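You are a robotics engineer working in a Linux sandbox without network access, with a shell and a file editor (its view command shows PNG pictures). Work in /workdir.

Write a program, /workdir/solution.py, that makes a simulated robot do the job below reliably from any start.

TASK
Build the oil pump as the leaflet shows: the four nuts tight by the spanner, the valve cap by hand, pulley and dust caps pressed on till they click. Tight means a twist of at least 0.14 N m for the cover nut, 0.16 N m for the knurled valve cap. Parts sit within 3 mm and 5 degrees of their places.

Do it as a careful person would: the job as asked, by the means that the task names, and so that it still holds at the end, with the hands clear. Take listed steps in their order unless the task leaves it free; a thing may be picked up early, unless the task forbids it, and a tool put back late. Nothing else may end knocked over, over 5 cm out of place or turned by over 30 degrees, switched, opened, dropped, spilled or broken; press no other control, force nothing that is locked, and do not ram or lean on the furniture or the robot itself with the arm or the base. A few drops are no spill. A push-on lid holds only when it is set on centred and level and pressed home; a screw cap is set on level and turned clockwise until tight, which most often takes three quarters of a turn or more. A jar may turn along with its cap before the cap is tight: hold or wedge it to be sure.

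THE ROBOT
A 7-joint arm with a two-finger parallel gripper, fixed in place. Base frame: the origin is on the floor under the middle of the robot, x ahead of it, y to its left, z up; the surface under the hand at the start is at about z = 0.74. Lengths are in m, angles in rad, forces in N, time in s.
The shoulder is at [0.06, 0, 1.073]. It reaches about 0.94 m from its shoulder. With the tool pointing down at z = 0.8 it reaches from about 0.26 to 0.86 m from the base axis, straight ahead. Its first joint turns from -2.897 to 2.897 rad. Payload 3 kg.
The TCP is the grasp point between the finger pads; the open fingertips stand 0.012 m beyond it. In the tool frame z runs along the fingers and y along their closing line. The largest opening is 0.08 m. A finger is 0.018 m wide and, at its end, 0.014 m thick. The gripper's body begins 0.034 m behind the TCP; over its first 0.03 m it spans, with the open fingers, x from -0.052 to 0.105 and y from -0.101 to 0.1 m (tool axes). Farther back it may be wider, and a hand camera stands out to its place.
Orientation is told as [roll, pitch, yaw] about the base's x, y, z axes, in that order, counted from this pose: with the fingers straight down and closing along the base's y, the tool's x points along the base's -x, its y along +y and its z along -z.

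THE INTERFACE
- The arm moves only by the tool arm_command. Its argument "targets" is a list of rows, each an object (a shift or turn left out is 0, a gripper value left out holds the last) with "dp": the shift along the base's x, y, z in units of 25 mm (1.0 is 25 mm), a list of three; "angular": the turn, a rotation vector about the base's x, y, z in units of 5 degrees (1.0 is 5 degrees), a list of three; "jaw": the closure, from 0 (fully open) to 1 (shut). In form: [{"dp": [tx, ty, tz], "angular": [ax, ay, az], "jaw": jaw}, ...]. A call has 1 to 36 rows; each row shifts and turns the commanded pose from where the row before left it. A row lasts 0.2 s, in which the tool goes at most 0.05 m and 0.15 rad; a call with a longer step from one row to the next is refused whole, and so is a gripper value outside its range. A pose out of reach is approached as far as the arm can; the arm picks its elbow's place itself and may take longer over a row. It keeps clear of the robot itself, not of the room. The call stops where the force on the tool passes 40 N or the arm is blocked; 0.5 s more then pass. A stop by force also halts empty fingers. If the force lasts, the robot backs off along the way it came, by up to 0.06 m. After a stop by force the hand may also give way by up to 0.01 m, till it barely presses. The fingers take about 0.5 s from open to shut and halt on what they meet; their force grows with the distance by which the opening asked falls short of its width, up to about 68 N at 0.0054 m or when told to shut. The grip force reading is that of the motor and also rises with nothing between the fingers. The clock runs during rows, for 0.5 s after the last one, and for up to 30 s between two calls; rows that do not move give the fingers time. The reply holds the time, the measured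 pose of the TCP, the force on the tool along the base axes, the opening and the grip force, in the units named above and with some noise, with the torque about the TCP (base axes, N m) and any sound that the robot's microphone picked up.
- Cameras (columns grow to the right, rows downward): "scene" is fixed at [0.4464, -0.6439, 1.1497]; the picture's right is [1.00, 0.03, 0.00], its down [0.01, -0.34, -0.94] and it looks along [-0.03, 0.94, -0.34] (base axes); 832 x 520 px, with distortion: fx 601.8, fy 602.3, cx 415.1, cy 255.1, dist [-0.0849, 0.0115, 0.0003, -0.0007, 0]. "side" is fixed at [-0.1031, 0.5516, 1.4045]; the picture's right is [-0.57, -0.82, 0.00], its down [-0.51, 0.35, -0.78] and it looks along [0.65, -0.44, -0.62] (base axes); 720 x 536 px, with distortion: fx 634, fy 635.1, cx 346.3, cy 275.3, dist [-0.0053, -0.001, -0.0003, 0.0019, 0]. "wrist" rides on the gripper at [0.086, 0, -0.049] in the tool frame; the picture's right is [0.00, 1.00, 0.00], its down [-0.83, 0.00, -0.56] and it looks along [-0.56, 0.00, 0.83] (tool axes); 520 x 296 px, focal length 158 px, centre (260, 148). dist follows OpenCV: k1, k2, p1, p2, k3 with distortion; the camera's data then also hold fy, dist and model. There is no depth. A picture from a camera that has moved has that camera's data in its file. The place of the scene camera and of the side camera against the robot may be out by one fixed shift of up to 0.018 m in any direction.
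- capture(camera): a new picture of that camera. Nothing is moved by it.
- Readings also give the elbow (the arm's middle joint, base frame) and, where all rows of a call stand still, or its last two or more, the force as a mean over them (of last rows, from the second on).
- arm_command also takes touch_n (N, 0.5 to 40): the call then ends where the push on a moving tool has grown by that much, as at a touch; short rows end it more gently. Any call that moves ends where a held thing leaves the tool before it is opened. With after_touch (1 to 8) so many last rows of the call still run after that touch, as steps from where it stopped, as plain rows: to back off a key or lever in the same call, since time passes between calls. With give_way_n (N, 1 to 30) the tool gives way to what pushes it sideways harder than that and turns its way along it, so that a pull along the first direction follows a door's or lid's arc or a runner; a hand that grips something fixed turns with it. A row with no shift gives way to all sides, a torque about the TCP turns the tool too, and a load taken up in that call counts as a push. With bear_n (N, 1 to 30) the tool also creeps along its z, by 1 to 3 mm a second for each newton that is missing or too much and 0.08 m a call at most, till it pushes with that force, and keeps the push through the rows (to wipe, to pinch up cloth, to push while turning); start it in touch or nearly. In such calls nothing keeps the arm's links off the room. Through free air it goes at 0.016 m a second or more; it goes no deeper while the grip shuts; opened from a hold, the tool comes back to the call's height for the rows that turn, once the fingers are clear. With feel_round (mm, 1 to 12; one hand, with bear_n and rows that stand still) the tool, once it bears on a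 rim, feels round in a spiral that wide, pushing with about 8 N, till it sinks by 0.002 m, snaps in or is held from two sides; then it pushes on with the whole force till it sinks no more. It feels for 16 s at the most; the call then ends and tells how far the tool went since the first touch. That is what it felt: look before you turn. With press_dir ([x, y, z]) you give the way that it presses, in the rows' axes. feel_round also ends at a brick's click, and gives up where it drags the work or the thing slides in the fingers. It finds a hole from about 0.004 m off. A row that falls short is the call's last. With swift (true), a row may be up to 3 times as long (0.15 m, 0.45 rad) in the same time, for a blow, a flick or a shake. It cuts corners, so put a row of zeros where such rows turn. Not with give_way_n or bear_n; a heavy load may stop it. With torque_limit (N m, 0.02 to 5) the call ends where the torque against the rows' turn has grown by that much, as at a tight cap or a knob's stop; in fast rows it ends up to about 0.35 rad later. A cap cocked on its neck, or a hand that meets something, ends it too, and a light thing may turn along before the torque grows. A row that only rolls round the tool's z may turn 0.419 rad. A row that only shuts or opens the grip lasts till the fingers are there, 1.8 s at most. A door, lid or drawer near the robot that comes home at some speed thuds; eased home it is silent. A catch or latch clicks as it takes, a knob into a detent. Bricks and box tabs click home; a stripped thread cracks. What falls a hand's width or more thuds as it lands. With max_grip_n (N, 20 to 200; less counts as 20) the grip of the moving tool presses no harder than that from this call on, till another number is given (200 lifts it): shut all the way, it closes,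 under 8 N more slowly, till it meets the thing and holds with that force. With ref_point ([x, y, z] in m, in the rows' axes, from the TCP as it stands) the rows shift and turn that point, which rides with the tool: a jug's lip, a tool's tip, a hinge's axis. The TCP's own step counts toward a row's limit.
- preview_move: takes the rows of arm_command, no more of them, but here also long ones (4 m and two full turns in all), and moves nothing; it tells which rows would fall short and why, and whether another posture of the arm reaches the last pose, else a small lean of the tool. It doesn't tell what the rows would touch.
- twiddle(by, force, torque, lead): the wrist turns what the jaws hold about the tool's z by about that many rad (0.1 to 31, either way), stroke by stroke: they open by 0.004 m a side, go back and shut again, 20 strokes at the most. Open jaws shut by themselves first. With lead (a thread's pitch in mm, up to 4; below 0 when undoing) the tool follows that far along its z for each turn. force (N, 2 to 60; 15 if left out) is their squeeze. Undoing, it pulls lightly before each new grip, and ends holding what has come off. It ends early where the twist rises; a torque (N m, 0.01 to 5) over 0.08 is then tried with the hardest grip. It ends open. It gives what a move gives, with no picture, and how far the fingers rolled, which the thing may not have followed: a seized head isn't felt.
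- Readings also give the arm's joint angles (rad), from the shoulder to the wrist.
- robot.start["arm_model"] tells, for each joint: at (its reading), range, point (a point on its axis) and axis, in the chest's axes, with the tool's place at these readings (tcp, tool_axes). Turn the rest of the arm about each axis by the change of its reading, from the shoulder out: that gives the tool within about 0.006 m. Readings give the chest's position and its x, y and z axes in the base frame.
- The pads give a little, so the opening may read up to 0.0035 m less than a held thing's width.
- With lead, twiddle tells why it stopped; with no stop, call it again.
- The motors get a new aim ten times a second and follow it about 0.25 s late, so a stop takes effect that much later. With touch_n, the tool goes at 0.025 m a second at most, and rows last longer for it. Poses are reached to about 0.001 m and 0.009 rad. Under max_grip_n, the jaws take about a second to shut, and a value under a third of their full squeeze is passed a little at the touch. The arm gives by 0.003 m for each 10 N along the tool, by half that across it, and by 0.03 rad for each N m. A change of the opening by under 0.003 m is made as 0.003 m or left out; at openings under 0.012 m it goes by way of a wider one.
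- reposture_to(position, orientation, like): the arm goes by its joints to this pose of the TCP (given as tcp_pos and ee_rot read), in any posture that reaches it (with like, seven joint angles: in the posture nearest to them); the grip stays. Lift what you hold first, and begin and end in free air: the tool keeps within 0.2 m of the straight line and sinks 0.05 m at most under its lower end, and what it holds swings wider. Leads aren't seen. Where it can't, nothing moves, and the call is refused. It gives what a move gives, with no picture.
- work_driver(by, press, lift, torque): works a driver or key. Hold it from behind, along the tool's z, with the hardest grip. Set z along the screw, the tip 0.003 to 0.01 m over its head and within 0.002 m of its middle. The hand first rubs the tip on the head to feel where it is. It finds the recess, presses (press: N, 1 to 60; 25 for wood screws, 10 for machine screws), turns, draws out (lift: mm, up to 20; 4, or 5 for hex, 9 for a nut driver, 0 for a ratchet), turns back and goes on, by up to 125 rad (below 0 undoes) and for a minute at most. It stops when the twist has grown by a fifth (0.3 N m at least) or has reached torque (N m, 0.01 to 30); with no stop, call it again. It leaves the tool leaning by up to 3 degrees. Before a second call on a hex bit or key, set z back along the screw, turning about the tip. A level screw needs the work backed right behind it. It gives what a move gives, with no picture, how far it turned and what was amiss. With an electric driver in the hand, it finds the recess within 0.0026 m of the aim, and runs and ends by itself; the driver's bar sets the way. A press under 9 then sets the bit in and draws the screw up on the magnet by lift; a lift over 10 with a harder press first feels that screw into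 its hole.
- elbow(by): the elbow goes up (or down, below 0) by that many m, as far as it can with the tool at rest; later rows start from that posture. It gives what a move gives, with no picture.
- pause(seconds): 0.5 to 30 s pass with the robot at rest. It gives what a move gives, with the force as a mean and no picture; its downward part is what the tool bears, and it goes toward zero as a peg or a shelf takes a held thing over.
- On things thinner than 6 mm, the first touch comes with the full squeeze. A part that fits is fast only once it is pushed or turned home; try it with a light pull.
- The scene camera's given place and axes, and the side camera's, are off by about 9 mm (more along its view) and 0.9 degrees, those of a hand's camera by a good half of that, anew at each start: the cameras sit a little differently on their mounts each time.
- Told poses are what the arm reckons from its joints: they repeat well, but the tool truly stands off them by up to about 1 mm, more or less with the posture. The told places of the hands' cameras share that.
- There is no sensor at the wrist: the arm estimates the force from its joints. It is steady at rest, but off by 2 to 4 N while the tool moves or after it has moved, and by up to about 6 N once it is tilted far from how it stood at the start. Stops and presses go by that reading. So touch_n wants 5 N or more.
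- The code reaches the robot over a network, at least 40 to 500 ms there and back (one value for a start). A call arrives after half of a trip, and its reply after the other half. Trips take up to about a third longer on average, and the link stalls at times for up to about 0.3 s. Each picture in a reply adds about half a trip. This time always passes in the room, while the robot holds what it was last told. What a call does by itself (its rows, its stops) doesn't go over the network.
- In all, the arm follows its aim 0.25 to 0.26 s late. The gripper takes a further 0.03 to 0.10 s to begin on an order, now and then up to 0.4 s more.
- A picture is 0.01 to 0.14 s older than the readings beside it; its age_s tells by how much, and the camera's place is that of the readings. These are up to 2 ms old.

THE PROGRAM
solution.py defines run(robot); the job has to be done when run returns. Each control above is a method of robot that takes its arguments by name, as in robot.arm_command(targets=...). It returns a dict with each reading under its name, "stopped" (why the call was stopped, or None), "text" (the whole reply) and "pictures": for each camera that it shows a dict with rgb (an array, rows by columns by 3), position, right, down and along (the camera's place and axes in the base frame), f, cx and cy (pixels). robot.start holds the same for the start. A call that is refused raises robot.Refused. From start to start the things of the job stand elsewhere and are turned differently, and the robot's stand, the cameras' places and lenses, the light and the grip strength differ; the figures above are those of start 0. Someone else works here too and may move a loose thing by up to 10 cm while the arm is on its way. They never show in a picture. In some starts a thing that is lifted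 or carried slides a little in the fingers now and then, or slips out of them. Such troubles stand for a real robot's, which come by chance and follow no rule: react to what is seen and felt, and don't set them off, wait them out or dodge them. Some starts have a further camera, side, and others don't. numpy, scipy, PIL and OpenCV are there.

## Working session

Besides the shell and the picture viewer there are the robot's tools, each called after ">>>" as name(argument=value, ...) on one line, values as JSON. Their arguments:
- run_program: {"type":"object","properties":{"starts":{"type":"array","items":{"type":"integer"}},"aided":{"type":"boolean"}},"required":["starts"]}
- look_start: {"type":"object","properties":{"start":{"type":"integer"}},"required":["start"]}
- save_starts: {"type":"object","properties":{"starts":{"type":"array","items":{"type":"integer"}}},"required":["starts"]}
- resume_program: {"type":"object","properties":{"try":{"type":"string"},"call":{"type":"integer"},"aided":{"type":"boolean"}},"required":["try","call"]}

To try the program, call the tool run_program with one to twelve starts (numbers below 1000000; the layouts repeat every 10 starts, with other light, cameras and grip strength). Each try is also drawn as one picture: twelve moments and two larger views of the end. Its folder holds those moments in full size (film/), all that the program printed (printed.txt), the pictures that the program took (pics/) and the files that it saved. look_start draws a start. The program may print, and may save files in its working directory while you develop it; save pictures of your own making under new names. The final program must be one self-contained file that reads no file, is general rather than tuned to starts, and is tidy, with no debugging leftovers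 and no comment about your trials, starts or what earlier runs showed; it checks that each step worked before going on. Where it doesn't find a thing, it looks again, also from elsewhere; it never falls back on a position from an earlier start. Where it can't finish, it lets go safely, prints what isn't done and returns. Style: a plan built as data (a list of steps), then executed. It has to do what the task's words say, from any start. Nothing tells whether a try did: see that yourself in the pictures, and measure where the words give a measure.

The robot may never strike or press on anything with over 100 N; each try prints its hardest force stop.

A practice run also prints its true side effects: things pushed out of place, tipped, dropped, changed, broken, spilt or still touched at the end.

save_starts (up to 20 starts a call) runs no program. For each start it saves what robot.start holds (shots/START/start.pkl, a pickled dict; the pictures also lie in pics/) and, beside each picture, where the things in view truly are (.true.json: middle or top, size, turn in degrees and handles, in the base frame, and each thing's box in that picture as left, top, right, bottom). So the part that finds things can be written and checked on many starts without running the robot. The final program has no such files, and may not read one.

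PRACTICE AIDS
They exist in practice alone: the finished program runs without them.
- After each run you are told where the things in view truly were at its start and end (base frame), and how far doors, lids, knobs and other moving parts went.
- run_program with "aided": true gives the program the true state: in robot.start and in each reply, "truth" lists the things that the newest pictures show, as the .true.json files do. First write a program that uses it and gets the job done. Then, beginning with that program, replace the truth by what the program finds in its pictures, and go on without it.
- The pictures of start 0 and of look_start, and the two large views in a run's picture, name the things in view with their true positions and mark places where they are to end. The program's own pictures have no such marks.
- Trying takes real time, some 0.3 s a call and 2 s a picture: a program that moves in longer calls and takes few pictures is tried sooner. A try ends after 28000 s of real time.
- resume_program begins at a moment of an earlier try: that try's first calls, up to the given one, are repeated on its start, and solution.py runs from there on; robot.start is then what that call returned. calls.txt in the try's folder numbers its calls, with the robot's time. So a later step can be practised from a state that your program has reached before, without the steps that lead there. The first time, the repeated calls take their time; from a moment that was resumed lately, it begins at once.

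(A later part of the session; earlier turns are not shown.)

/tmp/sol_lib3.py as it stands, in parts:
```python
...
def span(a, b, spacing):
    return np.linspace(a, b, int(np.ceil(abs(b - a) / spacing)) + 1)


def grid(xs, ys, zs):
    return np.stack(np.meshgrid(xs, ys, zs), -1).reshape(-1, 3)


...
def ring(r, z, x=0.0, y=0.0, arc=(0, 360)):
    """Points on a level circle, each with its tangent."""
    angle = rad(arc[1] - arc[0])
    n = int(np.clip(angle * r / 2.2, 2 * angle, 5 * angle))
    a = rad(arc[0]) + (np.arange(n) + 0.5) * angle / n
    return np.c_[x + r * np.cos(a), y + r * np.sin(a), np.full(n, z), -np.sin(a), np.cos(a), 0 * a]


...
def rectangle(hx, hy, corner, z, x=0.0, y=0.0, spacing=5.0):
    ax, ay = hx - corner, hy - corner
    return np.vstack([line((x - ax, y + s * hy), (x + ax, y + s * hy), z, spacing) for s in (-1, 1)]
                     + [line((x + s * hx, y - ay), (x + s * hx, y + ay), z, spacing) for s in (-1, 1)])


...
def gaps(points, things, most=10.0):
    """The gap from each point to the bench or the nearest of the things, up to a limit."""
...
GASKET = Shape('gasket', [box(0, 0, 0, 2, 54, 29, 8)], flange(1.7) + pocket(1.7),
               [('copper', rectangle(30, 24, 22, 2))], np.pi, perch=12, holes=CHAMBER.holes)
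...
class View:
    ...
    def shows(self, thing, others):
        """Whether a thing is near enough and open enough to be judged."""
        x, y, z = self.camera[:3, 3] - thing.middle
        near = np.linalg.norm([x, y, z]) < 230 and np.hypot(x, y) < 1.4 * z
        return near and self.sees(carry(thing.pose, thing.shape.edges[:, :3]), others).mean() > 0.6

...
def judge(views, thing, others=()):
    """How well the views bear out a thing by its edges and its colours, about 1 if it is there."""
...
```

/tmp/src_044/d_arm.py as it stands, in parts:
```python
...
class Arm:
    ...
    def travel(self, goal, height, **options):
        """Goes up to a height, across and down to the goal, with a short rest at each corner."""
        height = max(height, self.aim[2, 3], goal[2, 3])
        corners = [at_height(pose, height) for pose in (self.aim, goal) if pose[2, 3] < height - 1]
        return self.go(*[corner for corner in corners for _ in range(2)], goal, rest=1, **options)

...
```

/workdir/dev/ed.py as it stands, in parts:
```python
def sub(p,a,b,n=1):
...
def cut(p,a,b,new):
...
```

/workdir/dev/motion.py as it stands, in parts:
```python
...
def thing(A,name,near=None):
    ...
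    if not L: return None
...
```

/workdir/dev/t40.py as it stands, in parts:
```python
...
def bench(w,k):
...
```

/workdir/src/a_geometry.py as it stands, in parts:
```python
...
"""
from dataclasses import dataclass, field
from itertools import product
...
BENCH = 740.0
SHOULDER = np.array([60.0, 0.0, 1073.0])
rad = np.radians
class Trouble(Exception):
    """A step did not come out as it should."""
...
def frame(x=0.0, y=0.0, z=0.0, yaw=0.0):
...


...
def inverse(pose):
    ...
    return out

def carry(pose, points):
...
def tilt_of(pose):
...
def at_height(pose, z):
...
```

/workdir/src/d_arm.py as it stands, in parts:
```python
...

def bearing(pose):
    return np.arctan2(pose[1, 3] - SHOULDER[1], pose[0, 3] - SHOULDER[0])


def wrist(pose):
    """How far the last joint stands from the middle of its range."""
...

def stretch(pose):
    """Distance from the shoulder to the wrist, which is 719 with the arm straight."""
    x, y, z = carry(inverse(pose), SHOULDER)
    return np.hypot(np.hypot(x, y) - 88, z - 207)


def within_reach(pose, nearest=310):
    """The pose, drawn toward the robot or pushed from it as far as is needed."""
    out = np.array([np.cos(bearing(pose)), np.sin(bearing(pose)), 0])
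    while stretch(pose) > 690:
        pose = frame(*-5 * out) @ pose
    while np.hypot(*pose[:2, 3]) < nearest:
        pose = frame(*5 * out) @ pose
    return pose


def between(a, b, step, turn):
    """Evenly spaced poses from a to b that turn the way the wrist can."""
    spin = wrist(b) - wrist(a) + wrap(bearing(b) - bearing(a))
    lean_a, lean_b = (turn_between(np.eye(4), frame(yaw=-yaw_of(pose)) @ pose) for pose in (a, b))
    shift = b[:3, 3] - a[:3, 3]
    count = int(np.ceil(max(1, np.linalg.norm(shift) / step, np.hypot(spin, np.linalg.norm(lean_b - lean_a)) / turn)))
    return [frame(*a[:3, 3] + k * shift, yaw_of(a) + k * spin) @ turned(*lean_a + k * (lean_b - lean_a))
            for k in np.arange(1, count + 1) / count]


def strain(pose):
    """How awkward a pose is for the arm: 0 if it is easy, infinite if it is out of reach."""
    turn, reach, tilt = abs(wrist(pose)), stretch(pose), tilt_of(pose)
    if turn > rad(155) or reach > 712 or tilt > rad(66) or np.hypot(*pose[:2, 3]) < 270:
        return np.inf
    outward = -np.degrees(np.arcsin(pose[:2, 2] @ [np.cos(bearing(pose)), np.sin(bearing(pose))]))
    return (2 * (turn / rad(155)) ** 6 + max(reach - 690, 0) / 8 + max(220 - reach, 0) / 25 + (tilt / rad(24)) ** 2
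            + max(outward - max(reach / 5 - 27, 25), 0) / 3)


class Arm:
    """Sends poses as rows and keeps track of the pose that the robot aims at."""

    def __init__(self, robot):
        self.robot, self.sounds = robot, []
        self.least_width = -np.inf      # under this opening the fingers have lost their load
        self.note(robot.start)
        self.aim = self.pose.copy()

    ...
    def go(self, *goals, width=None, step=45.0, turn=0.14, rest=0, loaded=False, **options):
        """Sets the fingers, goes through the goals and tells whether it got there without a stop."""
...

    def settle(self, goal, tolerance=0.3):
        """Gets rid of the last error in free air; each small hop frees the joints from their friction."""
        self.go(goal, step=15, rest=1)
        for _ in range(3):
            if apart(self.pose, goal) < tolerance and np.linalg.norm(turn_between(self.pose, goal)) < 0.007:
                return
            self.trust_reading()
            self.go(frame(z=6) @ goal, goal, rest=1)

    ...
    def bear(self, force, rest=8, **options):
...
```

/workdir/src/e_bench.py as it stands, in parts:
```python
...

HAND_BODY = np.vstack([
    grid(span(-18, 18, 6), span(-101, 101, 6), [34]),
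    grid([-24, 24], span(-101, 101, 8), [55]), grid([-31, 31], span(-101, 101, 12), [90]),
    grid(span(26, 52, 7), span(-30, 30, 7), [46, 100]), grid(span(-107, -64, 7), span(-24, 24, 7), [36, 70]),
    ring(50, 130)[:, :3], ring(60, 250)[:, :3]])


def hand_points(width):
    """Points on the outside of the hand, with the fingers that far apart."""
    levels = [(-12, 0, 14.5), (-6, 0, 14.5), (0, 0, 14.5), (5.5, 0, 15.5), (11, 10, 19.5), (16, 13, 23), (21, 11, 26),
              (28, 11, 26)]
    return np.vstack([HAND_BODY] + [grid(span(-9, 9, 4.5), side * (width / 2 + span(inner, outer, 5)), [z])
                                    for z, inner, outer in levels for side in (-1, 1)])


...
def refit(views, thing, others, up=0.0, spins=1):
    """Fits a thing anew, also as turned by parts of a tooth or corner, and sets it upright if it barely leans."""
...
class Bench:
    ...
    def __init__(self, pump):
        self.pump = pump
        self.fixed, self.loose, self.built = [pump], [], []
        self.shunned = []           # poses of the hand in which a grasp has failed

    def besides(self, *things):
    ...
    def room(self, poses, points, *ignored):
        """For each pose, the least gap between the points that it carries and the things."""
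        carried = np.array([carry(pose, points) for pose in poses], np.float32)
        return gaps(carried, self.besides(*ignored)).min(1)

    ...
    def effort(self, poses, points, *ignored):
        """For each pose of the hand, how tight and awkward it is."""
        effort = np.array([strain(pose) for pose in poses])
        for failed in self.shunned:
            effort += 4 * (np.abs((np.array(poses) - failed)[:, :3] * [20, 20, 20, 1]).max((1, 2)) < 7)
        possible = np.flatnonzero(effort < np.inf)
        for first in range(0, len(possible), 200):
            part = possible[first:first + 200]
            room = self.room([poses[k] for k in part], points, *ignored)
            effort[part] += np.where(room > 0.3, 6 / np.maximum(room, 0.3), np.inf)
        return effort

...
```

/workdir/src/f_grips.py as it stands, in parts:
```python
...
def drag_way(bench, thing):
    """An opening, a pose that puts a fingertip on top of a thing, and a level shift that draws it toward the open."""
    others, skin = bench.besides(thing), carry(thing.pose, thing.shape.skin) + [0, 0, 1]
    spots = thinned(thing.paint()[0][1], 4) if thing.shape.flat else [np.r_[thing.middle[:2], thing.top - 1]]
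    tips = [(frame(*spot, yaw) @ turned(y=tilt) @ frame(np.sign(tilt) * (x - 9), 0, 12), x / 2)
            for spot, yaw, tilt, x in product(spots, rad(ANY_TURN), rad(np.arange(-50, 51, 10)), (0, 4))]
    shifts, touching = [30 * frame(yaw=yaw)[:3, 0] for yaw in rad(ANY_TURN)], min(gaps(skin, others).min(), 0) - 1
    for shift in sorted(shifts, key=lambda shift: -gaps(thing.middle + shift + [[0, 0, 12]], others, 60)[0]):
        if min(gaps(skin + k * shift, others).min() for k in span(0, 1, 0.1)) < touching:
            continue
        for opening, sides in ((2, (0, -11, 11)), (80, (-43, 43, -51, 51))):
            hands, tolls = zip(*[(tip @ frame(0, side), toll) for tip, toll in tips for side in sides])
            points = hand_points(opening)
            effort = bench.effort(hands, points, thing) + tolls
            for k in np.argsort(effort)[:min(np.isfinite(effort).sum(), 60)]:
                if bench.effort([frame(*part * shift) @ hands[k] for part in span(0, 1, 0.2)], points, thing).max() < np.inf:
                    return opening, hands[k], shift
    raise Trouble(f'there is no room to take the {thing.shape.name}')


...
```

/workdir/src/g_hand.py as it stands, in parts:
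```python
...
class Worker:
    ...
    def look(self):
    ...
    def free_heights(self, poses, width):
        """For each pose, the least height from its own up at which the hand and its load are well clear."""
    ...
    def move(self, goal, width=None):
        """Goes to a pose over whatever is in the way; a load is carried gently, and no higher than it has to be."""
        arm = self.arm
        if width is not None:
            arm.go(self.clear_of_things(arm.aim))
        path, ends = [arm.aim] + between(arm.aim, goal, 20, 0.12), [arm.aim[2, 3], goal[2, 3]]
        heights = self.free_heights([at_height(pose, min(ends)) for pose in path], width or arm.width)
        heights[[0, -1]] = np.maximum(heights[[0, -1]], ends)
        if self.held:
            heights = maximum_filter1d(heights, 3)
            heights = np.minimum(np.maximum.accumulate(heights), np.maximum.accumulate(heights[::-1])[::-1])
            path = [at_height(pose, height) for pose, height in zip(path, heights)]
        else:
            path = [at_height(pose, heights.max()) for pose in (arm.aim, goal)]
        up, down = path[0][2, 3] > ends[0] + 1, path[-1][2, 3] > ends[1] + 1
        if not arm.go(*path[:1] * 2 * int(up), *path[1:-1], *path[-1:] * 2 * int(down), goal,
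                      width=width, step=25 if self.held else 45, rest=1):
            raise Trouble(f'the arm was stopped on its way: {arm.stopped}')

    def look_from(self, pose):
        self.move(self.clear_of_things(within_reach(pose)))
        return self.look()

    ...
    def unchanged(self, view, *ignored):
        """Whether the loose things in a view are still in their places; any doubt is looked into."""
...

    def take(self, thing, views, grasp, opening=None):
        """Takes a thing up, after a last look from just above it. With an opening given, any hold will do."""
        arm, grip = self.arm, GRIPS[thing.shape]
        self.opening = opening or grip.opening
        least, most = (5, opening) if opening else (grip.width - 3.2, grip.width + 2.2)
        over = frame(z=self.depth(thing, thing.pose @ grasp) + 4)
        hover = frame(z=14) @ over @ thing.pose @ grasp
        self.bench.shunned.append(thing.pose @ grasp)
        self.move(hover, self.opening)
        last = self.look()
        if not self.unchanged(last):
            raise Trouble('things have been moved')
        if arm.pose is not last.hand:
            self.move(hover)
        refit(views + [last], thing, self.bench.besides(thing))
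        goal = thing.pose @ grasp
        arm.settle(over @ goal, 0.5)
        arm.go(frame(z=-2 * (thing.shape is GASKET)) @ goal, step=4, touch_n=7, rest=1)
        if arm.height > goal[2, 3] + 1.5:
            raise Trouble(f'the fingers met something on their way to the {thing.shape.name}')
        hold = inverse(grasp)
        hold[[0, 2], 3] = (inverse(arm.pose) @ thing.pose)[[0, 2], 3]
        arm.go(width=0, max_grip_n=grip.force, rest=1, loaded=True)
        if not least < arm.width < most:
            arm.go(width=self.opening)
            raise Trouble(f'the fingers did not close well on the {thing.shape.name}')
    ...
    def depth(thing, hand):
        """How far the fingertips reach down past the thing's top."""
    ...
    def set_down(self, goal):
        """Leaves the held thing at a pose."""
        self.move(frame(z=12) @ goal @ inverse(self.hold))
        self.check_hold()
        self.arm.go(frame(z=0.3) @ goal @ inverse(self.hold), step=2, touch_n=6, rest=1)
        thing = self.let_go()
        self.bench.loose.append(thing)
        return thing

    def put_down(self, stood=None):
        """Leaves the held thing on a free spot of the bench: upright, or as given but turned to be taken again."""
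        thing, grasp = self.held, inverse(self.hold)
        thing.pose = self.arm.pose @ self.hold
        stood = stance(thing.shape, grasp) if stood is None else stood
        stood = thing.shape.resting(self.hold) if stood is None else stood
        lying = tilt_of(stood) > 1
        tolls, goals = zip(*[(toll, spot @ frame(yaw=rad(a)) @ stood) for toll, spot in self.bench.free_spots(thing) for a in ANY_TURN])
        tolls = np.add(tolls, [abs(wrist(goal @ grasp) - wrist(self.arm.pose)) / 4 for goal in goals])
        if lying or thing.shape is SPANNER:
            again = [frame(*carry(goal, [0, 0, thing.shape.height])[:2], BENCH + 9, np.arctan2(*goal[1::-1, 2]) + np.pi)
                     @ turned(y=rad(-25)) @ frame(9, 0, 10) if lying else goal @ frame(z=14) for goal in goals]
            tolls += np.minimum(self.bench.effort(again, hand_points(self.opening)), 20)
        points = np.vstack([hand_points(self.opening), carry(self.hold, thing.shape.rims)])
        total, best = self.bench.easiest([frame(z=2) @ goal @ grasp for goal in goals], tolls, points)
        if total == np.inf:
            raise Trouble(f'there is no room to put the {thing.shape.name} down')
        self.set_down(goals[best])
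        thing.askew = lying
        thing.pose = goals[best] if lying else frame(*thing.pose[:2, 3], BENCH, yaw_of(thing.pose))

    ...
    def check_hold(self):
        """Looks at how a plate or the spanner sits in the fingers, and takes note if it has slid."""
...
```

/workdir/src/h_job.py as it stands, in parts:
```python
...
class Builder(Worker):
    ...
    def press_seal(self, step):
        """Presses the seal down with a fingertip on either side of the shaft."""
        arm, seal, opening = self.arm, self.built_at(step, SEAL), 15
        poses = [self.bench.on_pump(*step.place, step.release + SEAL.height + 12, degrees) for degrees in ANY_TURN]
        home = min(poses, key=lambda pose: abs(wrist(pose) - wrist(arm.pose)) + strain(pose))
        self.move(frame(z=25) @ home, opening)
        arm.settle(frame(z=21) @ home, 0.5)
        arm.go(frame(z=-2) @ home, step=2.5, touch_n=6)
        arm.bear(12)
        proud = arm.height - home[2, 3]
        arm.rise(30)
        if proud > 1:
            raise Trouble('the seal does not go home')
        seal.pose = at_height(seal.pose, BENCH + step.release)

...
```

```bash
cd /workdir && cat dev/build.sh dev/ed.py dev/dry.py dev/inject.py && cat dev/t56.py && ls
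```

```text
#!/bin/bash
cd /workdir; if [ "$1" = final ]; then cat src/*.py > solution.py; else cat src/*.py dev/rec.py $@ > solution.py; fi; python3 -m py_compile solution.py && wc -l solution.py; rm -rf __pycache__
def sub(p,a,b,n=1):
    p='/workdir/src/'+p; s=open(p).read(); assert a in s,(p,a); open(p,'w').write(s.replace(a,b,n))
def cut(p,a,b,new):
    p='/workdir/src/'+p; s=open(p).read(); i=s.index(a); j=s.index(b,i) if b else len(s); open(p,'w').write(s[:i]+new+s[j:])
"""dry run against a kinematic stand-in: catches coding errors only.  usage: dry.py WORLD [drop seed]"""
import sys,glob,os,pickle,time,tempfile
W=int(sys.argv[1]); SEED=int(sys.argv[2]) if len(sys.argv)>2 and sys.argv[2]!='-' else None
d=tempfile.mkdtemp(); os.makedirs(d+'/x_start1'); os.chdir(d+'/x_start1')
src=''.join(open(f).read() for f in sorted(glob.glob('/workdir/src/*.py'))+['/workdir/dev/rec.py']+sys.argv[3:]); open('/tmp/dry_src.py','w').write(src)
exec(compile(src,'/tmp/dry_src.py','exec'))
rng=np.random.default_rng(SEED); B=[None]; dropped=set(); fallen=[]
def judge(views,thing,others=()): return 1.0
def fit(views,thing,*a,**k): thing.score=1.0; return thing
def best_fit(views,guesses,*a,**k):
    t=guesses[len(guesses)//2-6 if len(guesses)>100 else 0]; t.score=1.0 if len(guesses)<100 else 0.1; return t
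View.develop=lambda s:setattr(s,'clear',np.ones((296,520),np.uint8))
def look_round(s,step):
    L,M,Wh=pickle.load(open(f'/workdir/dev/worlds/world{W}.pkl','rb')); T=[Thing(_SH[n],p) for n,p in L]
    s.bench=Bench(T[0]); s.bench.fixed=T[:4]; s.bench.loose=T[4:]; B[0]=s; s.bench_views=s.survey(T[0])
    for q in s.missing(): s.bench.loose.append(Thing(q,s.bench.on_pump(121,9)@q.resting(turned(y=rad(45))),1,True))
PLAN[0]=Step('look',look_round)
View.compare=lambda s,e:s
def reorient(s,v,t):
    t.score=1.0
    if 1<tilt_of(t.pose)<2.1 and abs(t.pose[2,2])>.01: t.pose=frame(*t.middle[:2],s.floor(frame(*t.middle)),np.arctan2(*t.pose[1::-1,2]))@t.shape.resting(turned(y=np.pi/2))
Bench.reorient=reorient
def candidates(s,views,shape):
    while fallen:
        t=fallen.pop(); sh=t.shape; p=t.pose
        for _ in range(200):
            t.pose=frame(*p[:2,3]+rng.normal(0,15+_,2),0); t.pose[2,3]=s.floor(t.pose)
            t.pose=t.pose@sh.resting(frame(yaw=rng.uniform(0,6.28))@turned(y=np.pi if sh in (VALVE_CAP,DUST_CAP) else 0 if sh.flat or sh.radius>sh.height*.9 and sh is not SHORT_GEAR else np.pi/2))
            if gaps(carry(t.pose,sh.rims)+[0,0,.3],s.besides()).min()>0: break
        s.stand(t); return [t]
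    return []
Bench.candidates=candidates
_seated=Builder.seated
Builder.seated=lambda s,st,t:(setattr(t,'score',0) if t in fallen else _seated(s,st,t))
class Fake:
    class Refused(Exception): pass
    def __init__(s): s.T=frame(440,-200,1100); s.w=80; s.t=0; s.start=s.reply(); s.turns=0
    def reply(s,**k):
        return {**dict(t=s.t,tcp_pos=(s.T[:3,3]/1000).tolist(),ee_rot=Rotation.from_matrix(s.T[:3,:3]).as_euler('xyz').tolist(),gripper_width=s.w/1000,contact_force=[0,0,0],torque=[0,0,1.],stopped=None),'joint angles':[0]*7,**k}
    def capture(s,camera): return dict(pictures=dict(wrist=dict(rgb=np.zeros((2,2,3),np.uint8),f=158,cx=260,cy=148)))
    def arm_command(s,targets,**k):
        b=B[0]; assert 1<=len(targets)<=36; s.t+=.2*len(targets)+.8
        if k.get('touch_n') and targets[0]['dp'][2]>0.01: return s.reply(stopped='touch')
        for i,r in enumerate(targets):
            assert np.linalg.norm(r['dp'])<=2.001 and np.linalg.norm(r['angular'])*rad(5)<=(.419 if np.linalg.norm(r['dp'])<.1 else .1501),r
            p=s.T[:3,3]+np.array(r['dp'])*25; s.T=turned(*np.array(r['angular'])*rad(5))@s.T; s.T[:3,3]=p
            if 'jaw' in r:
                s.w=80*(1-r['jaw'])
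                if s.w==0: s.w=GRIPS[(sys._getframe(3).f_locals.get('thing') or min(b.bench.loose+b.bench.built,key=lambda t:max(t.gap(carry(s.T,[[0,0,-11]]))[0],0)-t.top/1e3)).shape].width-.5
            if SEED is not None and b and b.held and len(targets)>9 and not k and i==len(targets)//2 and _k[0] not in dropped:
                dropped.add(_k[0]); s.w=0; fallen.append(b.held); return s.reply(stopped='the held thing left the tool')
        if 'torque_limit' in k and min(t.pose[2,3] for t in b.bench.built if t.shape is VALVE_CAP)<BENCH+46.2: return s.reply(stopped='torque')
        return s.reply(**(dict(heard='snap') if 'bear_n' in k else {}))
f=Fake(); t0=time.time(); run(f); _print('world',W,'time',round(f.t),'calls',_rec.n,'cpu',round(time.time()-t0)); os.system('cp dbg.txt /tmp/dry_dbg.txt; cp dbg.txt /tmp/dry_%d.txt; grep dbg dbg.txt | grep -v NoneType | head -5; rm -r '%W+d)

# ---- dev: drops made on purpose, to try the recovery (starts from 500 on)
if _START>=500:
    _rng=np.random.default_rng(_START); _todo=[None]; TRIES=5
    _SKIP={12,13,14}; _ONLY=None
    _c2=carry_out
    def _fake(b,step):
        b.take_spanner(); p=b.bench.on_pump(*step.place,74)
        _todo[0]=_todo[0] and int(_rng.integers(1,4))
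        b.look_at(p,p[2,3]+55,75,35)
        for _ in range(2):
            hs=[b.with_jaw(b.bench.on_pump(*step.place,100,a)@frame(-20)) for a in _rng.permutation(24)*15]
            b.move(next(h for h in hs if strain(h)<1)); b.check_hold()
    def carry_out(b,step):
        k=_k[0]
        if k in _SKIP: _k[0]+=1; return True
        _todo[0]=1 if (step.shape and k!=15 or 16<=k<=20) and (not _ONLY or k in _ONLY) else None
        if 16<=k<=19: step=Step(step.name,_fake,place=step.place)
        ok=_c2(b,step)
        if not ok:
            _say('FAILED',k,step.name); print('FAILED',k)
            try: b.recover(step)
            except Trouble: pass
        return True
    _mv=Worker.move
    def move(s,goal,width=None):
        if s.held and _todo[0]:
            _todo[0]-=1
            if _todo[0]: return _mv(s,goal,width)
            real=s.arm.robot
            class R:
                Refused=real.Refused
                def arm_command(q,targets,**k):
                    i=int(_rng.integers(1,len(targets))); rows=[dict(r) for r in targets[:i+2]]; rows[i]['jaw']=max(0,1-(s.arm.width+8)/80)
                    r=real.arm_command(targets=rows,**k); h=r.get('heard')
                    r=real.arm_command(targets=[{'jaw':1.0}]); r['stopped']='the held thing left the tool'
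                    _say('INJECTED drop of',s.held.shape.name,'row',i,'of',len(targets),h); return r
            s.arm.robot=R()
            try: return _mv(s,goal,width)
            finally: s.arm.robot=real
        return _mv(s,goal,width)
    Worker.move=move
from lib import *
R=pickle.load(open('dev/reach.pkl','rb'))
def geo(H):
    x,y,z=carry(inverse(H),SHOULDER); a,b=np.hypot(x,y)-88,z-207; d=min(np.hypot(a,b),719)
    bend=np.degrees(np.arctan2(b,a)+np.arccos(np.clip((392.8**2+d*d-326.6**2)/(2*392.8*d),-1,1)))+12.1
    side=np.degrees(np.arcsin(H[:2,2]@[-np.sin(bearing(H)),np.cos(bearing(H))]))
    return d,bend,side
A=np.array([[*geo(H),*q,bool(o),d[:3]=='051'] for d,i,H,q,o in R])
up=abs(A[:,5])<.15
print('q6 model err',np.percentile(np.degrees(A[up,8])-(90-A[up,1]),[1,50,99]))
print('051: stretch',np.percentile(A[A[:,11]>0,0],[0,.1,1,5]),'bend',np.percentile(A[A[:,11]>0,1],[95,99,99.9,100]))
for lo,hi in((0,215),(215,230),(230,250),(250,300),(300,400),(400,700)):
    row=[]
    for s0,s1 in((0,5),(5,15),(15,25),(25,35),(35,70)):
        m=(A[:,0]>lo)&(A[:,0]<=hi)&(abs(A[:,2])>=s0)&(abs(A[:,2])<s1); row.append(f'{int(A[m,10].sum())}/{m.sum()} q3:{np.percentile(abs(A[m,5]),90) if m.any() else 0:.1f} q5:{np.percentile(abs(A[m,7]),90) if m.any() else 0:.1f}')
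    print(lo,hi,' | '.join(row))
dev
pics
runs
shots
solution.py
src
start0
v
```

```bash
cd /workdir && python3 dev/t56.py; cat dev/rec.py; cat dev/l.sh dev/log.sh; ls runs | tail -20
```

```text
q6 model err [-0.16  0.05 15.87]
051: stretch [210.49 220.13 276.1  343.47] bend [ 77.77  96.66 112.12 115.39]
0 215 8/59 q3:2.0 q5:2.6 | 0/9 q3:0.9 q5:2.6 | 0/18 q3:2.0 q5:2.5 | 0/0 q3:0.0 q5:0.0 | 0/0 q3:0.0 q5:0.0
215 230 14/83 q3:1.9 q5:1.4 | 0/15 q3:0.7 q5:1.8 | 0/23 q3:1.0 q5:1.9 | 0/1 q3:1.0 q5:0.8 | 1/7 q3:0.7 q5:2.7
230 250 1/121 q3:0.7 q5:0.9 | 0/5 q3:1.3 q5:0.8 | 0/5 q3:1.9 q5:1.1 | 0/0 q3:0.0 q5:0.0 | 2/12 q3:2.1 q5:2.7
250 300 0/419 q3:0.9 q5:0.8 | 0/54 q3:1.9 q5:2.6 | 0/40 q3:1.0 q5:1.7 | 0/12 q3:2.0 q5:1.0 | 2/45 q3:1.1 q5:2.0
300 400 0/2940 q3:0.7 q5:0.5 | 0/300 q3:0.9 q5:1.2 | 0/100 q3:0.8 q5:2.3 | 0/65 q3:0.7 q5:1.9 | 0/58 q3:1.0 q5:1.6
400 700 0/19136 q3:0.6 q5:0.5 | 0/909 q3:0.7 q5:0.6 | 0/302 q3:0.8 q5:0.9 | 0/74 q3:1.0 q5:0.8 | 0/143 q3:0.9 q5:1.2


# ---- dev recorder
cv2.setNumThreads(1)
import resource as _rs, pickle as _pk, time as _tm, traceback as _tb, sys as _sys
_T0=_tm.time(); _RESUME=None; _UNTIL=999
_dbg=open('dbg.txt','w',buffering=1)
def _say(*a): print(f'[{_rec.n} t{_rec.t:.0f}]',*a,file=_dbg)
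_print=print
def print(*a,**k):
    _print(*a,**k)
    if not k: _say('PRINT',*a)
class _Rec:
    def __init__(s, robot):
        s._r=robot; s.start=robot.start; s.Refused=robot.Refused; s.f=open('rec.pkl','wb'); s.add(('start',{},s._slim(robot.start))); s.n=0; s.t=0; s.truth=[]
    def add(s,x): _pk.dump(x,s.f); s.f.flush()
    def _slim(s,r):
        d={k:v for k,v in r.items() if k not in('pictures','arm_model')}
        p=(r.get('pictures') or {}).get('wrist')
        if p: d['png']=cv2.imencode('.png',p['rgb'])[1]; d['lens']={k:p[k] for k in('f','cx','cy')}
        return d
    def __getattr__(s,name):
        f=getattr(s._r,name)
        def g(**k):
            r=f(**k); s.add((name,k,s._slim(r))); s.n+=1; s.t=r.get('t',s.t)
            if name=='capture': s.truth=r.get('truth') or []
            if r.get('stopped') or r.get('heard') or any(q.startswith('out of') for q in r):
                _say('   stop:',(r.get('stopped') or '').replace('the force on the tool changed by as much as was asked','touch').split('; the comm')[0][:150],r.get('heard') or '',[q for q in r if q.startswith('out of')] or '','z%.1f'%(r['tcp_pos'][2]*1000-740),r['contact_force'],'w%.1f'%(r['gripper_width']*1000))
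            return r
        return g
def _f(T):
    w=Rotation.from_matrix((frame(yaw=-yaw_of(T))@T)[:3,:3]).as_rotvec(degrees=True)
    return f'({T[0,3]:.1f},{T[1,3]:.1f},{T[2,3]:.1f}|{np.degrees(yaw_of(T)):.1f}'+(f'|{w[0]:.1f},{w[1]:.1f})' if abs(w).max()>.2 else ')')
def _true(t):
    L=[u for u in _rec.truth if t.shape.name.split()[0] in u['name'] and t.shape.name.split()[-1] in u['name']]
    if not L: return ''
    u=min(L,key=lambda u:np.linalg.norm(np.array(u['centre'])*1000-t.middle))
    return f"true-seen {(np.array(u['centre'])*1000-t.middle).round(1).tolist()} dyaw {np.degrees(wrap(rad(u['yaw'])-yaw_of(t.pose),t.shape.period or 1e-9)):.1f} tilt {u['tilt']}"
def _wrap(cls,name,after):
    f=getattr(cls,name)
    def g(s,*a,**k):
        r=None
        try:
            r=f(s,*a,**k); return r
        finally:
            try: after(s,r,*a,**k)
            except Exception as e: _say('dbg',name,repr(e))
    setattr(cls,name,g)
_P=lambda s,T:_f(inverse(s.bench.pump.pose)@T)
_SH={v.name:v for v in list(globals().values()) if isinstance(v,Shape)}
class _Pk(_pk.Pickler):
    def persistent_id(s,o):
        if isinstance(o,Shape): return o.name
    def reducer_override(s,o):
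        return NotImplemented
def _plain(o):
    if isinstance(o,Thing): return ('Thing',o.shape.name,o.pose,o.score,o.askew)
    if isinstance(o,list): return [_plain(x) for x in o]
    return o
def _unplain(o):
    if isinstance(o,tuple) and o and isinstance(o[0],str) and o[0]=='Thing': return Thing(_SH[o[1]],*o[2:])
    if isinstance(o,list): return [_unplain(x) for x in o]
    return o
def _state(b):
    return dict(mount=b.eye.mount,white=b.eye.white,aim=b.arm.aim,bench={k:_plain(v) for k,v in vars(b.bench).items()},
                own={k:_plain(v) for k,v in vars(b).items() if k not in('robot','arm','eye','bench','plan','bench_views','pump_views')})
_carry=carry_out; _k=[0]
def carry_out(b,step):
    k=_k[0]; _k[0]+=1
    if _RESUME:
        S=_pk.load(open(_RESUME,'rb'))
        if k<S['k']: return True
        if k==S['k']:
            b.eye.mount=S['mount']; b.eye.white=S['white']; b.arm.aim=S['aim']; b.bench=Bench(None); _rec.n=S['n']
            for q,v in S['bench'].items(): setattr(b.bench,q,_unplain(v))
            b.bench.pump=b.bench.fixed[0]
            for q,v in S['own'].items(): setattr(b,q,_unplain(v))
    if k>=_UNTIL: raise SystemExit
    if b.bench: _pk.dump(dict(_state(b),k=k,n=_rec.n),open(f'state_{k}.pkl','wb'))
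    _say(f'== {k} {step.name} {step.place} cpu {_tm.process_time():.0f} real {_tm.time()-_T0:.0f}')
    return _carry(b,step)
_run=run
def run(robot):
    global _rec
    _rec=_Rec(robot); t0=_tm.time()
    try: _run(_rec)
    except SystemExit: pass
    except Exception: print(_tb.format_exc()[-700:])
    finally: _say('end real',round(_tm.time()-t0),'MB',_rs.getrusage(0).ru_maxrss//1000)
_wrap(Worker,'look_round',lambda s,r,*a:_say('pump',_f(s.bench.pump.pose),'mount',(s.eye.mount-MOUNT)[:3,3].round(1),'missing',[q.name for q in s.missing()],'worst',min((round(t.score,2),t.shape.name) for t in s.bench.loose),'askew',[t.shape.name for t in s.bench.loose if t.askew]))
_wrap(Worker,'search',lambda s,r,*a:_say('searched',a and _P(s,a[0]),'missing',[(q.name,_truths(s,q)) for q in s.missing()],'last',s.bench.loose and (s.bench.loose[-1].shape.name,_P(s,s.bench.loose[-1].pose),round(s.bench.loose[-1].score,2)),f'cpu {_tm.process_time():.0f}'))
def _truths(s,q):
    return [(carry(inverse(s.bench.pump.pose),np.array(u['centre'])*1000).round().tolist(),u['tilt']) for u in _rec.truth if q.name.split()[0] in u['name'] and q.name.split()[-1] in u['name']]
_wrap(Bench,'candidates',lambda s,r,v,sh:_say('candidates',sh.name,[(_f(inverse(s.pump.pose)@t.pose),round(t.score,2)) for t in r]))
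_wrap(Worker,'inspect',lambda s,r,t:_say('visit',t.shape.name,len(r or []),_P(s,t.pose),f'{t.score:.2f}',_true(t)))
_wrap(Worker,'take',lambda s,r,t,*a:_say('took',_P(s,t.pose),f'{t.score:.2f}',_true(t),'hand',_P(s,s.arm.pose),'hold',_f(s.hold),f'w{s.arm.width:.1f}'))
def _truehand(s,t):
    L=[u for u in _rec.truth if t.shape.name.split()[0] in u['name'] and t.shape.name.split()[-1] in u['name']]
    if not L: return ''
    u=min(L,key=lambda u:np.linalg.norm(np.array(u['centre'])*1000-t.middle)); e=Thing(t.shape,s.arm.pose@s.hold)
    return f"TRUE in hand {(s.arm.pose[:3,:3].T@(np.array(u['centre'])*1000-e.middle)).round(1).tolist()} dyaw {np.degrees(wrap(rad(u['yaw'])-yaw_of(e.pose),t.shape.period or 1e-9)):.1f} tilt {u['tilt']}"
def _hs(s,r):
    e=Thing(r.shape,s.arm.pose@s.hold); R=s.arm.pose[:3,:3].T
    _say('hold seen',(R@(r.middle-e.middle)).round(1).tolist(),np.degrees(R@turn_between(e.pose,r.pose)).round(1).tolist(),f'{r.score:.2f}',_truehand(s,r),f'w{s.arm.width:.1f}',_f(s.hold) if r.shape is SPANNER else '')
_wrap(Worker,'check_hold',_hs)
_wrap(Builder,'sight_nut',lambda s,r,*a:_say('nut',_P(s,r.pose),f'{r.score:.2f}',_true(r)))
_wrap(Builder,'lower',lambda s,r,*a,**k:_say('lowered',r,_P(s,s.arm.pose@s.hold),s.arm.force))
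_wrap(Builder,'seated',lambda s,r,st,t:_say('seated',r,_P(s,t.pose),f'{t.score:.2f}',_true(t)))
_wrap(Builder,'window',lambda s,r,*a:_say('window',np.degrees(np.array(r)-yaw_of(s.bench.pump.pose)).round()))
_wrap(Builder,'wind',lambda s,r,*a,**k:_say('wound',r))
_wrap(Builder,'choose_corner',lambda s,r,*a:_say('corner',_P(s,r[0]),np.degrees(r[1]).round(),_true(a[0])))
_wrap(Builder,'twist_on',lambda s,r,*a:_dbg.write(f'{r:.2f} '))

_sg=sound_grasp
def sound_grasp(b,t,st,goal):
    r=_sg(b,t,st,goal); I=inverse(b.pump.pose)
    if b.loose: _say('grasp',r and (_f(I@t.pose@r[0])+' -> '+_f(I@r[1]@r[0])))
    return r
_wrap(Worker,'put_down',lambda s,r,*a:_say('put down',_P(s,s.bench.loose[-1].pose),'hand',_P(s,s.arm.pose)))
_wrap(Worker,'drag',lambda s,r,t:_say('dragged to',_P(s,t.pose),'hand',_P(s,s.arm.pose)))
_wrap(Builder,'fit_spanner',lambda s,r,*a:_say('SPANNER ON' if r[1] else 'SPANNER JAM'))
import os as _os
_START=int(''.join(c for c in _os.getcwd().split('start')[-1] if c.isdigit()) or 0) if 'start' in _os.getcwd() else -1
#!/bin/bash
# usage: l.sh RUN FROMCALL TOCALL
awk -v a=$2 -v b=$3 '{n=substr($1,2)+0} $1~/^\[/&&n>=a&&n<=b' /workdir/runs/$1/dbg.txt | sed 's/ t[0-9]*\]/]/; s/true-seen/Δ/; s/dyaw -\?0.0 //; s/ tilt 0//; s/stopped in //; s/np.float64//g; s/ cpu .*//; s/-0\.0\b/0/g; s/\b0\.0\b/0/g; s/the force on the tool passed its limit at/F/; s/(the readings.*stop)//; s/PRINT [^:]*:/!/; s/; the commanded.*//' | grep -v "grasp None" | cut -c1-${W:-200}
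#!/bin/bash
# usage: dev/log.sh RUN FROMSTEP TOSTEP
awk -v a=$2 -v b=${3:-99} '/\] == /{for(i=1;i<=NF;i++)if($i=="==")k=$(i+1)} k>=a&&k<=b' /workdir/runs/$1/dbg.txt | sed 's/true-seen/Δ/; s/dyaw -\?0.0 //; s/ tilt 0//; s/stopped in //' | cut -c1-${W:-230}
050_start702
050_start703
051_start50
051_start51
051_start52
051_start53
051_start54
051_start55
051_start56
051_start57
051_start58
051_start59
052_start510
052_start511
052_start512
052_start513
052_start514
052_start515
052_start516
052_start517
```

```bash
cd /workdir && cat > /tmp/e1.py <<'EOF'
import sys; sys.path.insert(0,'/workdir/dev')
from ed import *
cut('d_arm.py','def stretch(pose):','def between(','''def stretch(pose):
    """Distance from the shoulder to the wrist, which is 719 with the arm straight."""
    x, y, z = carry(inverse(pose), SHOULDER)
    return np.hypot(np.hypot(x, y) - WRIST_OFFSET, z - WRIST_HEIGHT)


def bend(pose):
    """How far the wrist is bent with the elbow up."""
    (x, y, z), reach = carry(inverse(pose), SHOULDER), stretch(pose)
    corner = np.arccos(np.clip((FOREARM ** 2 + reach ** 2 - UPPER_ARM ** 2) / (2 * FOREARM * reach), -1, 1))
    return np.arctan2(z - WRIST_HEIGHT, np.hypot(x, y) - WRIST_OFFSET) + corner + rad(12.1)


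def wrist_place(pose):
    toward = carry(inverse(pose), SHOULDER)[:2]
    return carry(pose, [*WRIST_OFFSET * toward / np.linalg.norm(toward), WRIST_HEIGHT])


def within_reach(pose, nearest=310, longest=690):
    """The pose, drawn toward the robot or pushed from it as far as is needed."""
    out = np.array([np.cos(bearing(pose)), np.sin(bearing(pose)), 0])
    while stretch(pose) > longest:
        pose = frame(*-5 * out) @ pose
    while np.hypot(*pose[:2, 3]) < nearest or stretch(pose) < 232:
        pose = frame(*5 * out) @ pose
    return pose


''')
sub('d_arm.py','''def bearing(pose):''','''UPPER_ARM, FOREARM = 326.6, 392.8
WRIST_OFFSET, WRIST_HEIGHT = 88, 207    # how far the wrist is beside the hand's axis and up it


def bearing(pose):''')
cut('d_arm.py','    turn, reach, tilt = abs(wrist','class Arm','''    turn, reach, tilt = abs(wrist(pose)), stretch(pose), tilt_of(pose)
    if turn > rad(155) or not 205 < reach < 712 or tilt > rad(66) or np.hypot(*pose[:2, 3]) < 270:
        return np.inf
    aside = abs(np.arcsin(pose[:2, 2] @ [-np.sin(bearing(pose)), np.cos(bearing(pose))])) * (reach < 300)
    return (2 * (turn / rad(155)) ** 6 + max(reach - 690, 0) / 8 + max(240 - reach, 0) / 4 + (tilt / rad(24)) ** 2
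            + max(bend(pose) - rad(115), 0) / rad(1.5) + max(aside - rad(35), 0) / rad(3))


''')
sub('d_arm.py','''    def settle(self, goal, tolerance=0.3):
        """Gets rid of the last error in free air; each small hop frees the joints from their friction."""
        self.go(goal, step=15, rest=1)
''','''    def travel(self, *goals, **options):
        """Goes through free air, where nothing should stop the arm."""
        if not self.go(*goals, rest=1, **options):
            raise Trouble(f'the arm was stopped on its way: {self.stopped}')

    def settle(self, goal, tolerance=0.3):
        """Gets rid of the last error in free air; each small hop frees the joints from their friction."""
        self.travel(goal, step=15)
''')
sub('d_arm.py','self.go(frame(z=6) @ goal, goal, rest=1)','self.travel(frame(z=6) @ goal, goal)')

cut('g_hand.py','        path, ends = [arm.aim] + between','    def look_from','''        ends = [arm.aim[2, 3], goal[2, 3]]
        path = [arm.aim, *[within_reach(pose, 270, 705) for pose in between(arm.aim, goal, 22, 0.13)[:-1]], goal]
        heights = self.free_heights([at_height(pose, min(ends)) for pose in path], width or arm.width)
        if not self.held:
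            heights[:] = max(heights.max(), min(max(ends), BENCH + (150 if self.bench else 400)))
            path, heights = path[:-1:2] + [goal], np.r_[heights[:-1:2], heights[-1]]
        heights[[0, -1]] = np.maximum(heights[[0, -1]], ends)
        heights = maximum_filter1d(heights, 3)
        heights = np.minimum(np.maximum.accumulate(heights), np.maximum.accumulate(heights[::-1])[::-1])
        path = [at_height(pose, height) for pose, height in zip(path, heights)]
        up, down = int(heights[0] > ends[0] + 1), int(heights[-1] > ends[1] + 1)
        arm.travel(*path[:1] * 2 * up, *path[1:-1], *path[-1:] * 2 * down, goal, width=width, step=25 if self.held else 45)

''')

cut('g_hand.py','        over = frame(z=self.depth(thing, thing.pose @ grasp) + 4)','        arm.go(frame(z=-2 * (thing.shape is GASKET))','''        over = frame(z=self.depth(thing, thing.pose @ grasp) + 4)
        self.bench.shunned.append(thing.pose @ grasp)
        self.last_look(thing, views, frame(z=14) @ over @ thing.pose @ grasp)
        goal = thing.pose @ grasp
        if self.bench.room([goal], hand_points(self.opening), thing)[0] < -1:
            raise Trouble(f'the fingers have no room at the {thing.shape.name}')
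        arm.settle(over @ goal, 0.5)
''')
sub('g_hand.py','''    def take(self, thing, views, grasp, opening=None):
        """Takes a thing up, after a last look from just above it. With an opening given, any hold will do."""
''','''    def last_look(self, thing, views, hover):
        """Brings the open hand just over a thing and makes sure of its place and of what is round it."""
        self.move(hover, self.opening)
        last, others, before = self.look(), self.bench.besides(thing), replace(thing)
        if not self.unchanged(last, thing):
            self.bench.shunned.clear()
            raise Trouble('things have been moved')
        if self.arm.pose is not last.hand:
            self.move(hover)
        refit(views + [last], thing, others)
        if last.shows(thing, others) and judge([last], thing, others) < 0.35 * min(before.score, 0.8):
            raise Trouble(f'the {thing.shape.name} is not where it was')
        if thing.askew and not thing.shape.flat:
            thing.pose = frame(*thing.middle - before.middle) @ before.pose

    def take(self, thing, views, grasp, opening=None):
        """Takes a thing up. With an opening given, any hold will do."""
''')
sub('a_geometry.py','import dataclass, field','import dataclass, field, replace')
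sub('g_hand.py','''        self.move(frame(z=12) @ goal @ inverse(self.hold))
        self.check_hold()
        self.arm.go(frame(z=0.3) @ goal @ inverse(self.hold), step=2, touch_n=6, rest=1)
''','''        self.bench.shunned.append(goal @ inverse(self.hold))
        self.move(frame(z=12) @ goal @ inverse(self.hold))
        self.check_hold()
        self.arm.go(frame(z=0.3) @ goal @ inverse(self.hold), step=2, touch_n=6, rest=1)
        self.bench.shunned.clear()
''')
sub('g_hand.py','''        thing.askew = lying
''','''        thing.askew = lying or not (thing.shape.even or thing.shape.flat)
''')
sub('e_bench.py','''            effort += 4 * (np.abs((np.array(poses) - failed)[:, :3] * [20, 20, 20, 1]).max((1, 2)) < 7)''',
'''            effort += 5 * (np.abs((np.array(poses) - failed)[:, :3] * [70, 70, 70, 1]).max((1, 2)) < 25)''')
sub('e_bench.py','# poses of the hand in which a grasp has failed','# poses of the hand that have just led to trouble')
cut('e_bench.py','HAND_BODY = ','def hand_points','''HAND_BODY = np.vstack([
    grid(span(-18, 18, 6), span(-101, 101, 6), [34]),
    *[rectangle(np.interp(z, (34, 55, 90), (18, 24, 31)), 101, 0, z, spacing=9)[:, :3] for z in span(44, 100, 11.2)],
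    grid(span(26, 52, 7), span(-30, 30, 7), [46]), grid(span(-107, -64, 7), span(-24, 24, 7), [36, 70]),
    *[rectangle(13, 30, 0, z, 39, spacing=9)[:, :3] for z in span(57, 100, 11)],
    *[ring(np.interp(z, (130, 250), (50, 60)), z)[:, :3] for z in span(112, 260, 15)]])
UNDER_WRIST = np.vstack([ring(r, z)[::2, :3] for r, z in ((15, -105), (35, -98), (55, -80))])


''')
sub('e_bench.py','''        """For each pose, the least gap between the points that it carries and the things."""
        carried = np.array([carry(pose, points) for pose in poses], np.float32)
''','''        """For each pose of the hand, the least gap from the points that it carries, and from the wrist, to the things."""
        carried = np.array([np.vstack([carry(pose, points), wrist_place(pose) + UNDER_WRIST]) for pose in poses], np.float32)
''')
sub('f_grips.py','''    for shift in sorted(shifts, key=lambda shift: -gaps(thing.middle + shift + [[0, 0, 12]], others, 60)[0]):
        if min(gaps(skin + k * shift, others).min() for k in span(0, 1, 0.1)) < touching:
            continue
''','''    ranks = [5 * min(gaps(skin + span(0, 1, 0.1)[:, None, None] * shift, others).min() - touching, 0)
             + gaps(thing.middle + shift + [[0, 0, 12]], others, 60)[0] for shift in shifts]
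    for shift in np.take(shifts, np.argsort(ranks)[::-1], 0):
''')
sub('h_job.py','''        arm.go(frame(z=-2) @ home, step=2.5, touch_n=6)
        arm.bear(12)''','''        arm.go(frame(z=3) @ home, step=2, touch_n=6)
        arm.bear(12, rest=12)''')
EOF
python3 /tmp/e1.py && cat dev/t54.py dev/t55.py dev/lib.py; grep -h "seal" runs/052_start51*/dbg.txt | grep -i -A0 "== 25" | head -3; for r in runs/052_start51[0-7]; do W=160 dev/log.sh $(basename $r) 25 25 | head -8; done
```

```text
from lib import *
def parse(s):
    p=s.strip('()').split('|'); x,y,z=map(float,p[0].split(',')); T=frame(x,y,z,rad(float(p[1])))
    return T@turned(*rad([float(a) for a in p[2].split(',')]),0) if len(p)>2 else T
if __name__=='__main__':
  ims=[]
  for a in sys.argv[1:]:
    run,c,name,pose=a.split(':'); c=int(c); b,V=state_of('052_start'+run,5,c-4,c)
    t=Thing(SH[name],b.bench.pump.pose@parse(pose))
    for q in sorted(V)[:3]: ims.append(show(V[q],[t],2)[40:500,240:800])
  save(ims,3)
from lib import *
b,V=state_of('052_start512',11,1470,1506)
t=next(t for t in b.bench.loose if t.shape is PULLEY); print(fmt(inverse(b.bench.pump.pose)@t.pose),t.score)
ims=[]
for c,v in V.items():
    o=b.bench.besides(t)
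    if v.shows(t,o):
        p=t.paint()[0][1]; u,w=v.project(p).round().astype(int).T
        print(c,round(judge([v],t,o),2),likeness('grey',v.rgb[w,u]).mean().round(2),v.picture[w,u].mean(0).round()); ims.append(show(v,[t],3,300))
print(b.eye.white); save(ims[-4:],4)
import sys,glob,pickle,time,json; sys.path.insert(0,'/workdir/dev')
_src=''.join(open(f).read() for f in sorted(glob.glob('/workdir/src/*.py')))
import os,types; _p=f'/tmp/sol_lib{os.getpid()%4}.py'; open(_p,'w').write(_src); exec(compile(_src,_p,'exec')); cv2.setNumThreads(1)
from util import sheet
np.set_printoptions(precision=2,suppress=True,linewidth=200)
def hand_of(r):
    T=np.eye(4); T[:3,:3]=Rotation.from_euler('xyz',r['ee_rot']).as_matrix(); T[:3,3]=np.array(r['tcp_pos'])*1000; return T
def show(view,things,sc=2,crop=None,others=()):
    im=view.picture.copy(); im=cv2.resize(im,None,fx=sc,fy=sc,interpolation=cv2.INTER_CUBIC)
    for t in things:
        P,uv,_=view.edges(t,others)
        for q in (uv+.5)*sc-.5: cv2.circle(im,(int(q[0]*16),int(q[1]*16)),12,(255,0,255),-1,cv2.LINE_AA,4)
    if crop:
        c=((view.project(carry(things[0].pose,[0,0,things[0].shape.height*.7]))+.5)*sc).astype(int)
        im=cv2.getRectSubPix(im,(crop,crop),(float(c[0]),float(c[1])))
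    return im
def fmt(T): return f'({T[0,3]:.1f},{T[1,3]:.1f},{T[2,3]:.1f},{np.degrees(yaw_of(T)):.1f})'
NAMES={'bronze bush':'BUSH','dowel pin':'DOWEL','shaft seal':'SEAL','gear chamber':'CHAMBER','copper gasket':'GASKET','pump cover':'COVER','long-shaft gear':'LONG_GEAR','short-shaft gear':'SHORT_GEAR','valve piston':'PISTON','valve spring':'SPRING','cover nut':'NUT','valve cap':'VALVE_CAP','pulley':'PULLEY','dust cap':'DUST_CAP','spanner':'SPANNER'}
def shape_of(n):
    for k,v in NAMES.items():
        if k in n: return globals()[v]
def log_of(run):
    f=open(run+'/rec.pkl','rb'); L=[]
    try:
        while 1: L.append(pickle.load(f))
    except Exception: pass
    return L[0] if isinstance(L[0],list) else L
def views_of(run,eye,first=0,last_call=10**9):
    L=log_of(run)[:last_call+1]; out=[]
    for i,(name,k,r) in enumerate(L):
        if 'tcp_pos' in r: last=r
        if 'png' in r and i>=first and name=='capture':
            v=View(eye,dict(r['lens'],rgb=cv2.imdecode(r['png'],1)),hand_of(last),last['gripper_width']*1000); v.truth=r.get('truth') or []; v.call=i; v.t=last['t']; out.append(v)
    return out
def survey_of(s):
    run=f'runs/031_start{s}'; P,M,n=pickle.load(open(run+'/cal.pkl','rb')); eye=Eye(M)
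    V=views_of(run,eye); T=[]
    for v in V:
        for t in v.truth:
            if not any(t['name']==u['name'] and np.allclose(t['centre'],u['centre'],atol=.003) for u in T): T.append(t)
    return Thing(PUMP,P),eye,[v for v in V if v.call<n],[v for v in V if v.call>=n],T
def thing_of(t):
    sh=shape_of(t['name'])
    if sh is None: return None
    c=np.array(t['centre'])*1000; z=t['foot_top_z'][0]*1000
    if t['tilt']>170: z=t['foot_top_z'][0]*1000
    return Thing(sh,frame(c[0],c[1],z,rad(t['yaw'])))
SH={v.name:v for v in list(globals().values()) if isinstance(v,Shape)}
def world_of(s):
    L,M,W=pickle.load(open(f'/workdir/dev/worlds/world{s}.pkl','rb')); T=[Thing(SH[n],p) for n,p in L]
    b=Builder.__new__(Builder); b.bench=Bench(T[0]); b.bench.fixed=T[:4]; b.bench.loose=T[4:]; b.held=None; b.eye=Eye(M,W); b.plan=PLAN
    return b
def unplain(o):
    if isinstance(o,tuple) and o and isinstance(o[0],str) and o[0]=='Thing': return Thing(SH[o[1]],*o[2:])
    if isinstance(o,list): return [unplain(x) for x in o]
    return o
def state_of(run,k,first=0,last=10**9):
    S=pickle.load(open(f'runs/{run}/state_{k}.pkl','rb')); b=Builder.__new__(Builder); b.eye=Eye(S['mount'],S['white']); b.bench=Bench(None)
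    for q,v in S['bench'].items(): setattr(b.bench,q,unplain(v))
    b.bench.pump=b.bench.fixed[0]; b.plan=PLAN
    for q,v in S['own'].items(): setattr(b,q,unplain(v))
    L=log_of('runs/'+run); n0=min(pickle.load(open(f,'rb'))['n'] for f in glob.glob(f'runs/{run}/state_*.pkl')) if L[0][2]['t']>0 else 0
    return b,{v.call+n0:v for v in views_of('runs/'+run,b.eye,first-n0,last-n0)}
def save(ims,cols=2):
    h=max(i.shape[0] for i in ims); w=max(i.shape[1] for i in ims); ims=[np.pad(i,((0,h-i.shape[0]),(0,w-i.shape[1]),(0,0))) for i in ims]
    ims+=[ims[0]*0]*(-len(ims)%cols)
    cv2.imwrite('/workdir/v/a.png',np.vstack([np.hstack(ims[i:i+cols]) for i in range(0,len(ims),cols)])[...,::-1])
[2431 t4119] == 25 press the seal home (-15, 0) cpu 1324 real 6021
--
[3454 t6555] == 25 press the seal home (-15, 0) cpu 2229 real 8604
[2431 t4119] == 25 press the seal home (-15, 0) cpu 1324 real 6021
[3454 t6555] == 25 press the seal home (-15, 0) cpu 2229 real 8604
[3461 t6590]    stop: row 10: touch   z99.7 [0.5, -2.6, 1.1] w15.0
[2685 t4476] == 25 press the seal home (-15, 0) cpu 2227 real 7793
[2690 t4484]    stop: row 10: touch   z103.4 [0.0, 0.9, 0.0] w16.1
[2523 t5372] == 25 press the seal home (-15, 0) cpu 1747 real 7025
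[2527 t5382]    stop: row 10: touch   z99.8 [-2.0, -2.1, 0.7] w16.2
[1835 t3135] == 25 press the seal home (-15, 0) cpu 1159 real 4956
[2606 t4654] == 25 press the seal home (-15, 0) cpu 1897 real 7125
[2611 t4663]    stop: row 10: the force on the tool passed its limit at 40 N (the readings are from after the stop)   z99.7 [-0.1, 1.3, -0.8] w16.5
[2671 t5286] == 25 press the seal home (-15, 0) cpu 2967 real 8478
[2673 t5288]    stop:   ['out of reach, approached as far as the arm can'] z777.9 [1.2, -0.3, -1.7] w15.0
[2673 t5288] PRINT press the seal home: the arm was stopped on its way: out of reach, approached as far as the arm can
[2674 t5290]    stop:   ['out of reach, approached as far as the arm can'] z776.7 [0.5, 0.5, -3.0] w15.0
[2677 t5293]    stop:   ['out of reach, approached as far as the arm can'] z779.2 [-0.2, -0.4, -2.0] w15.0
[2679 t5296]    stop:   ['out of reach, approached as far as the arm can'] z777.8 [0.3, 0.4, -1.7] w15.0
[2679 t5296] PRINT press the seal home: the arm was stopped on its way: out of reach, approached as far as the arm can
[2680 t5297]    stop:   ['out of reach, approached as far as the arm can'] z777.3 [2.2, 1.4, -2.3] w15.0
```

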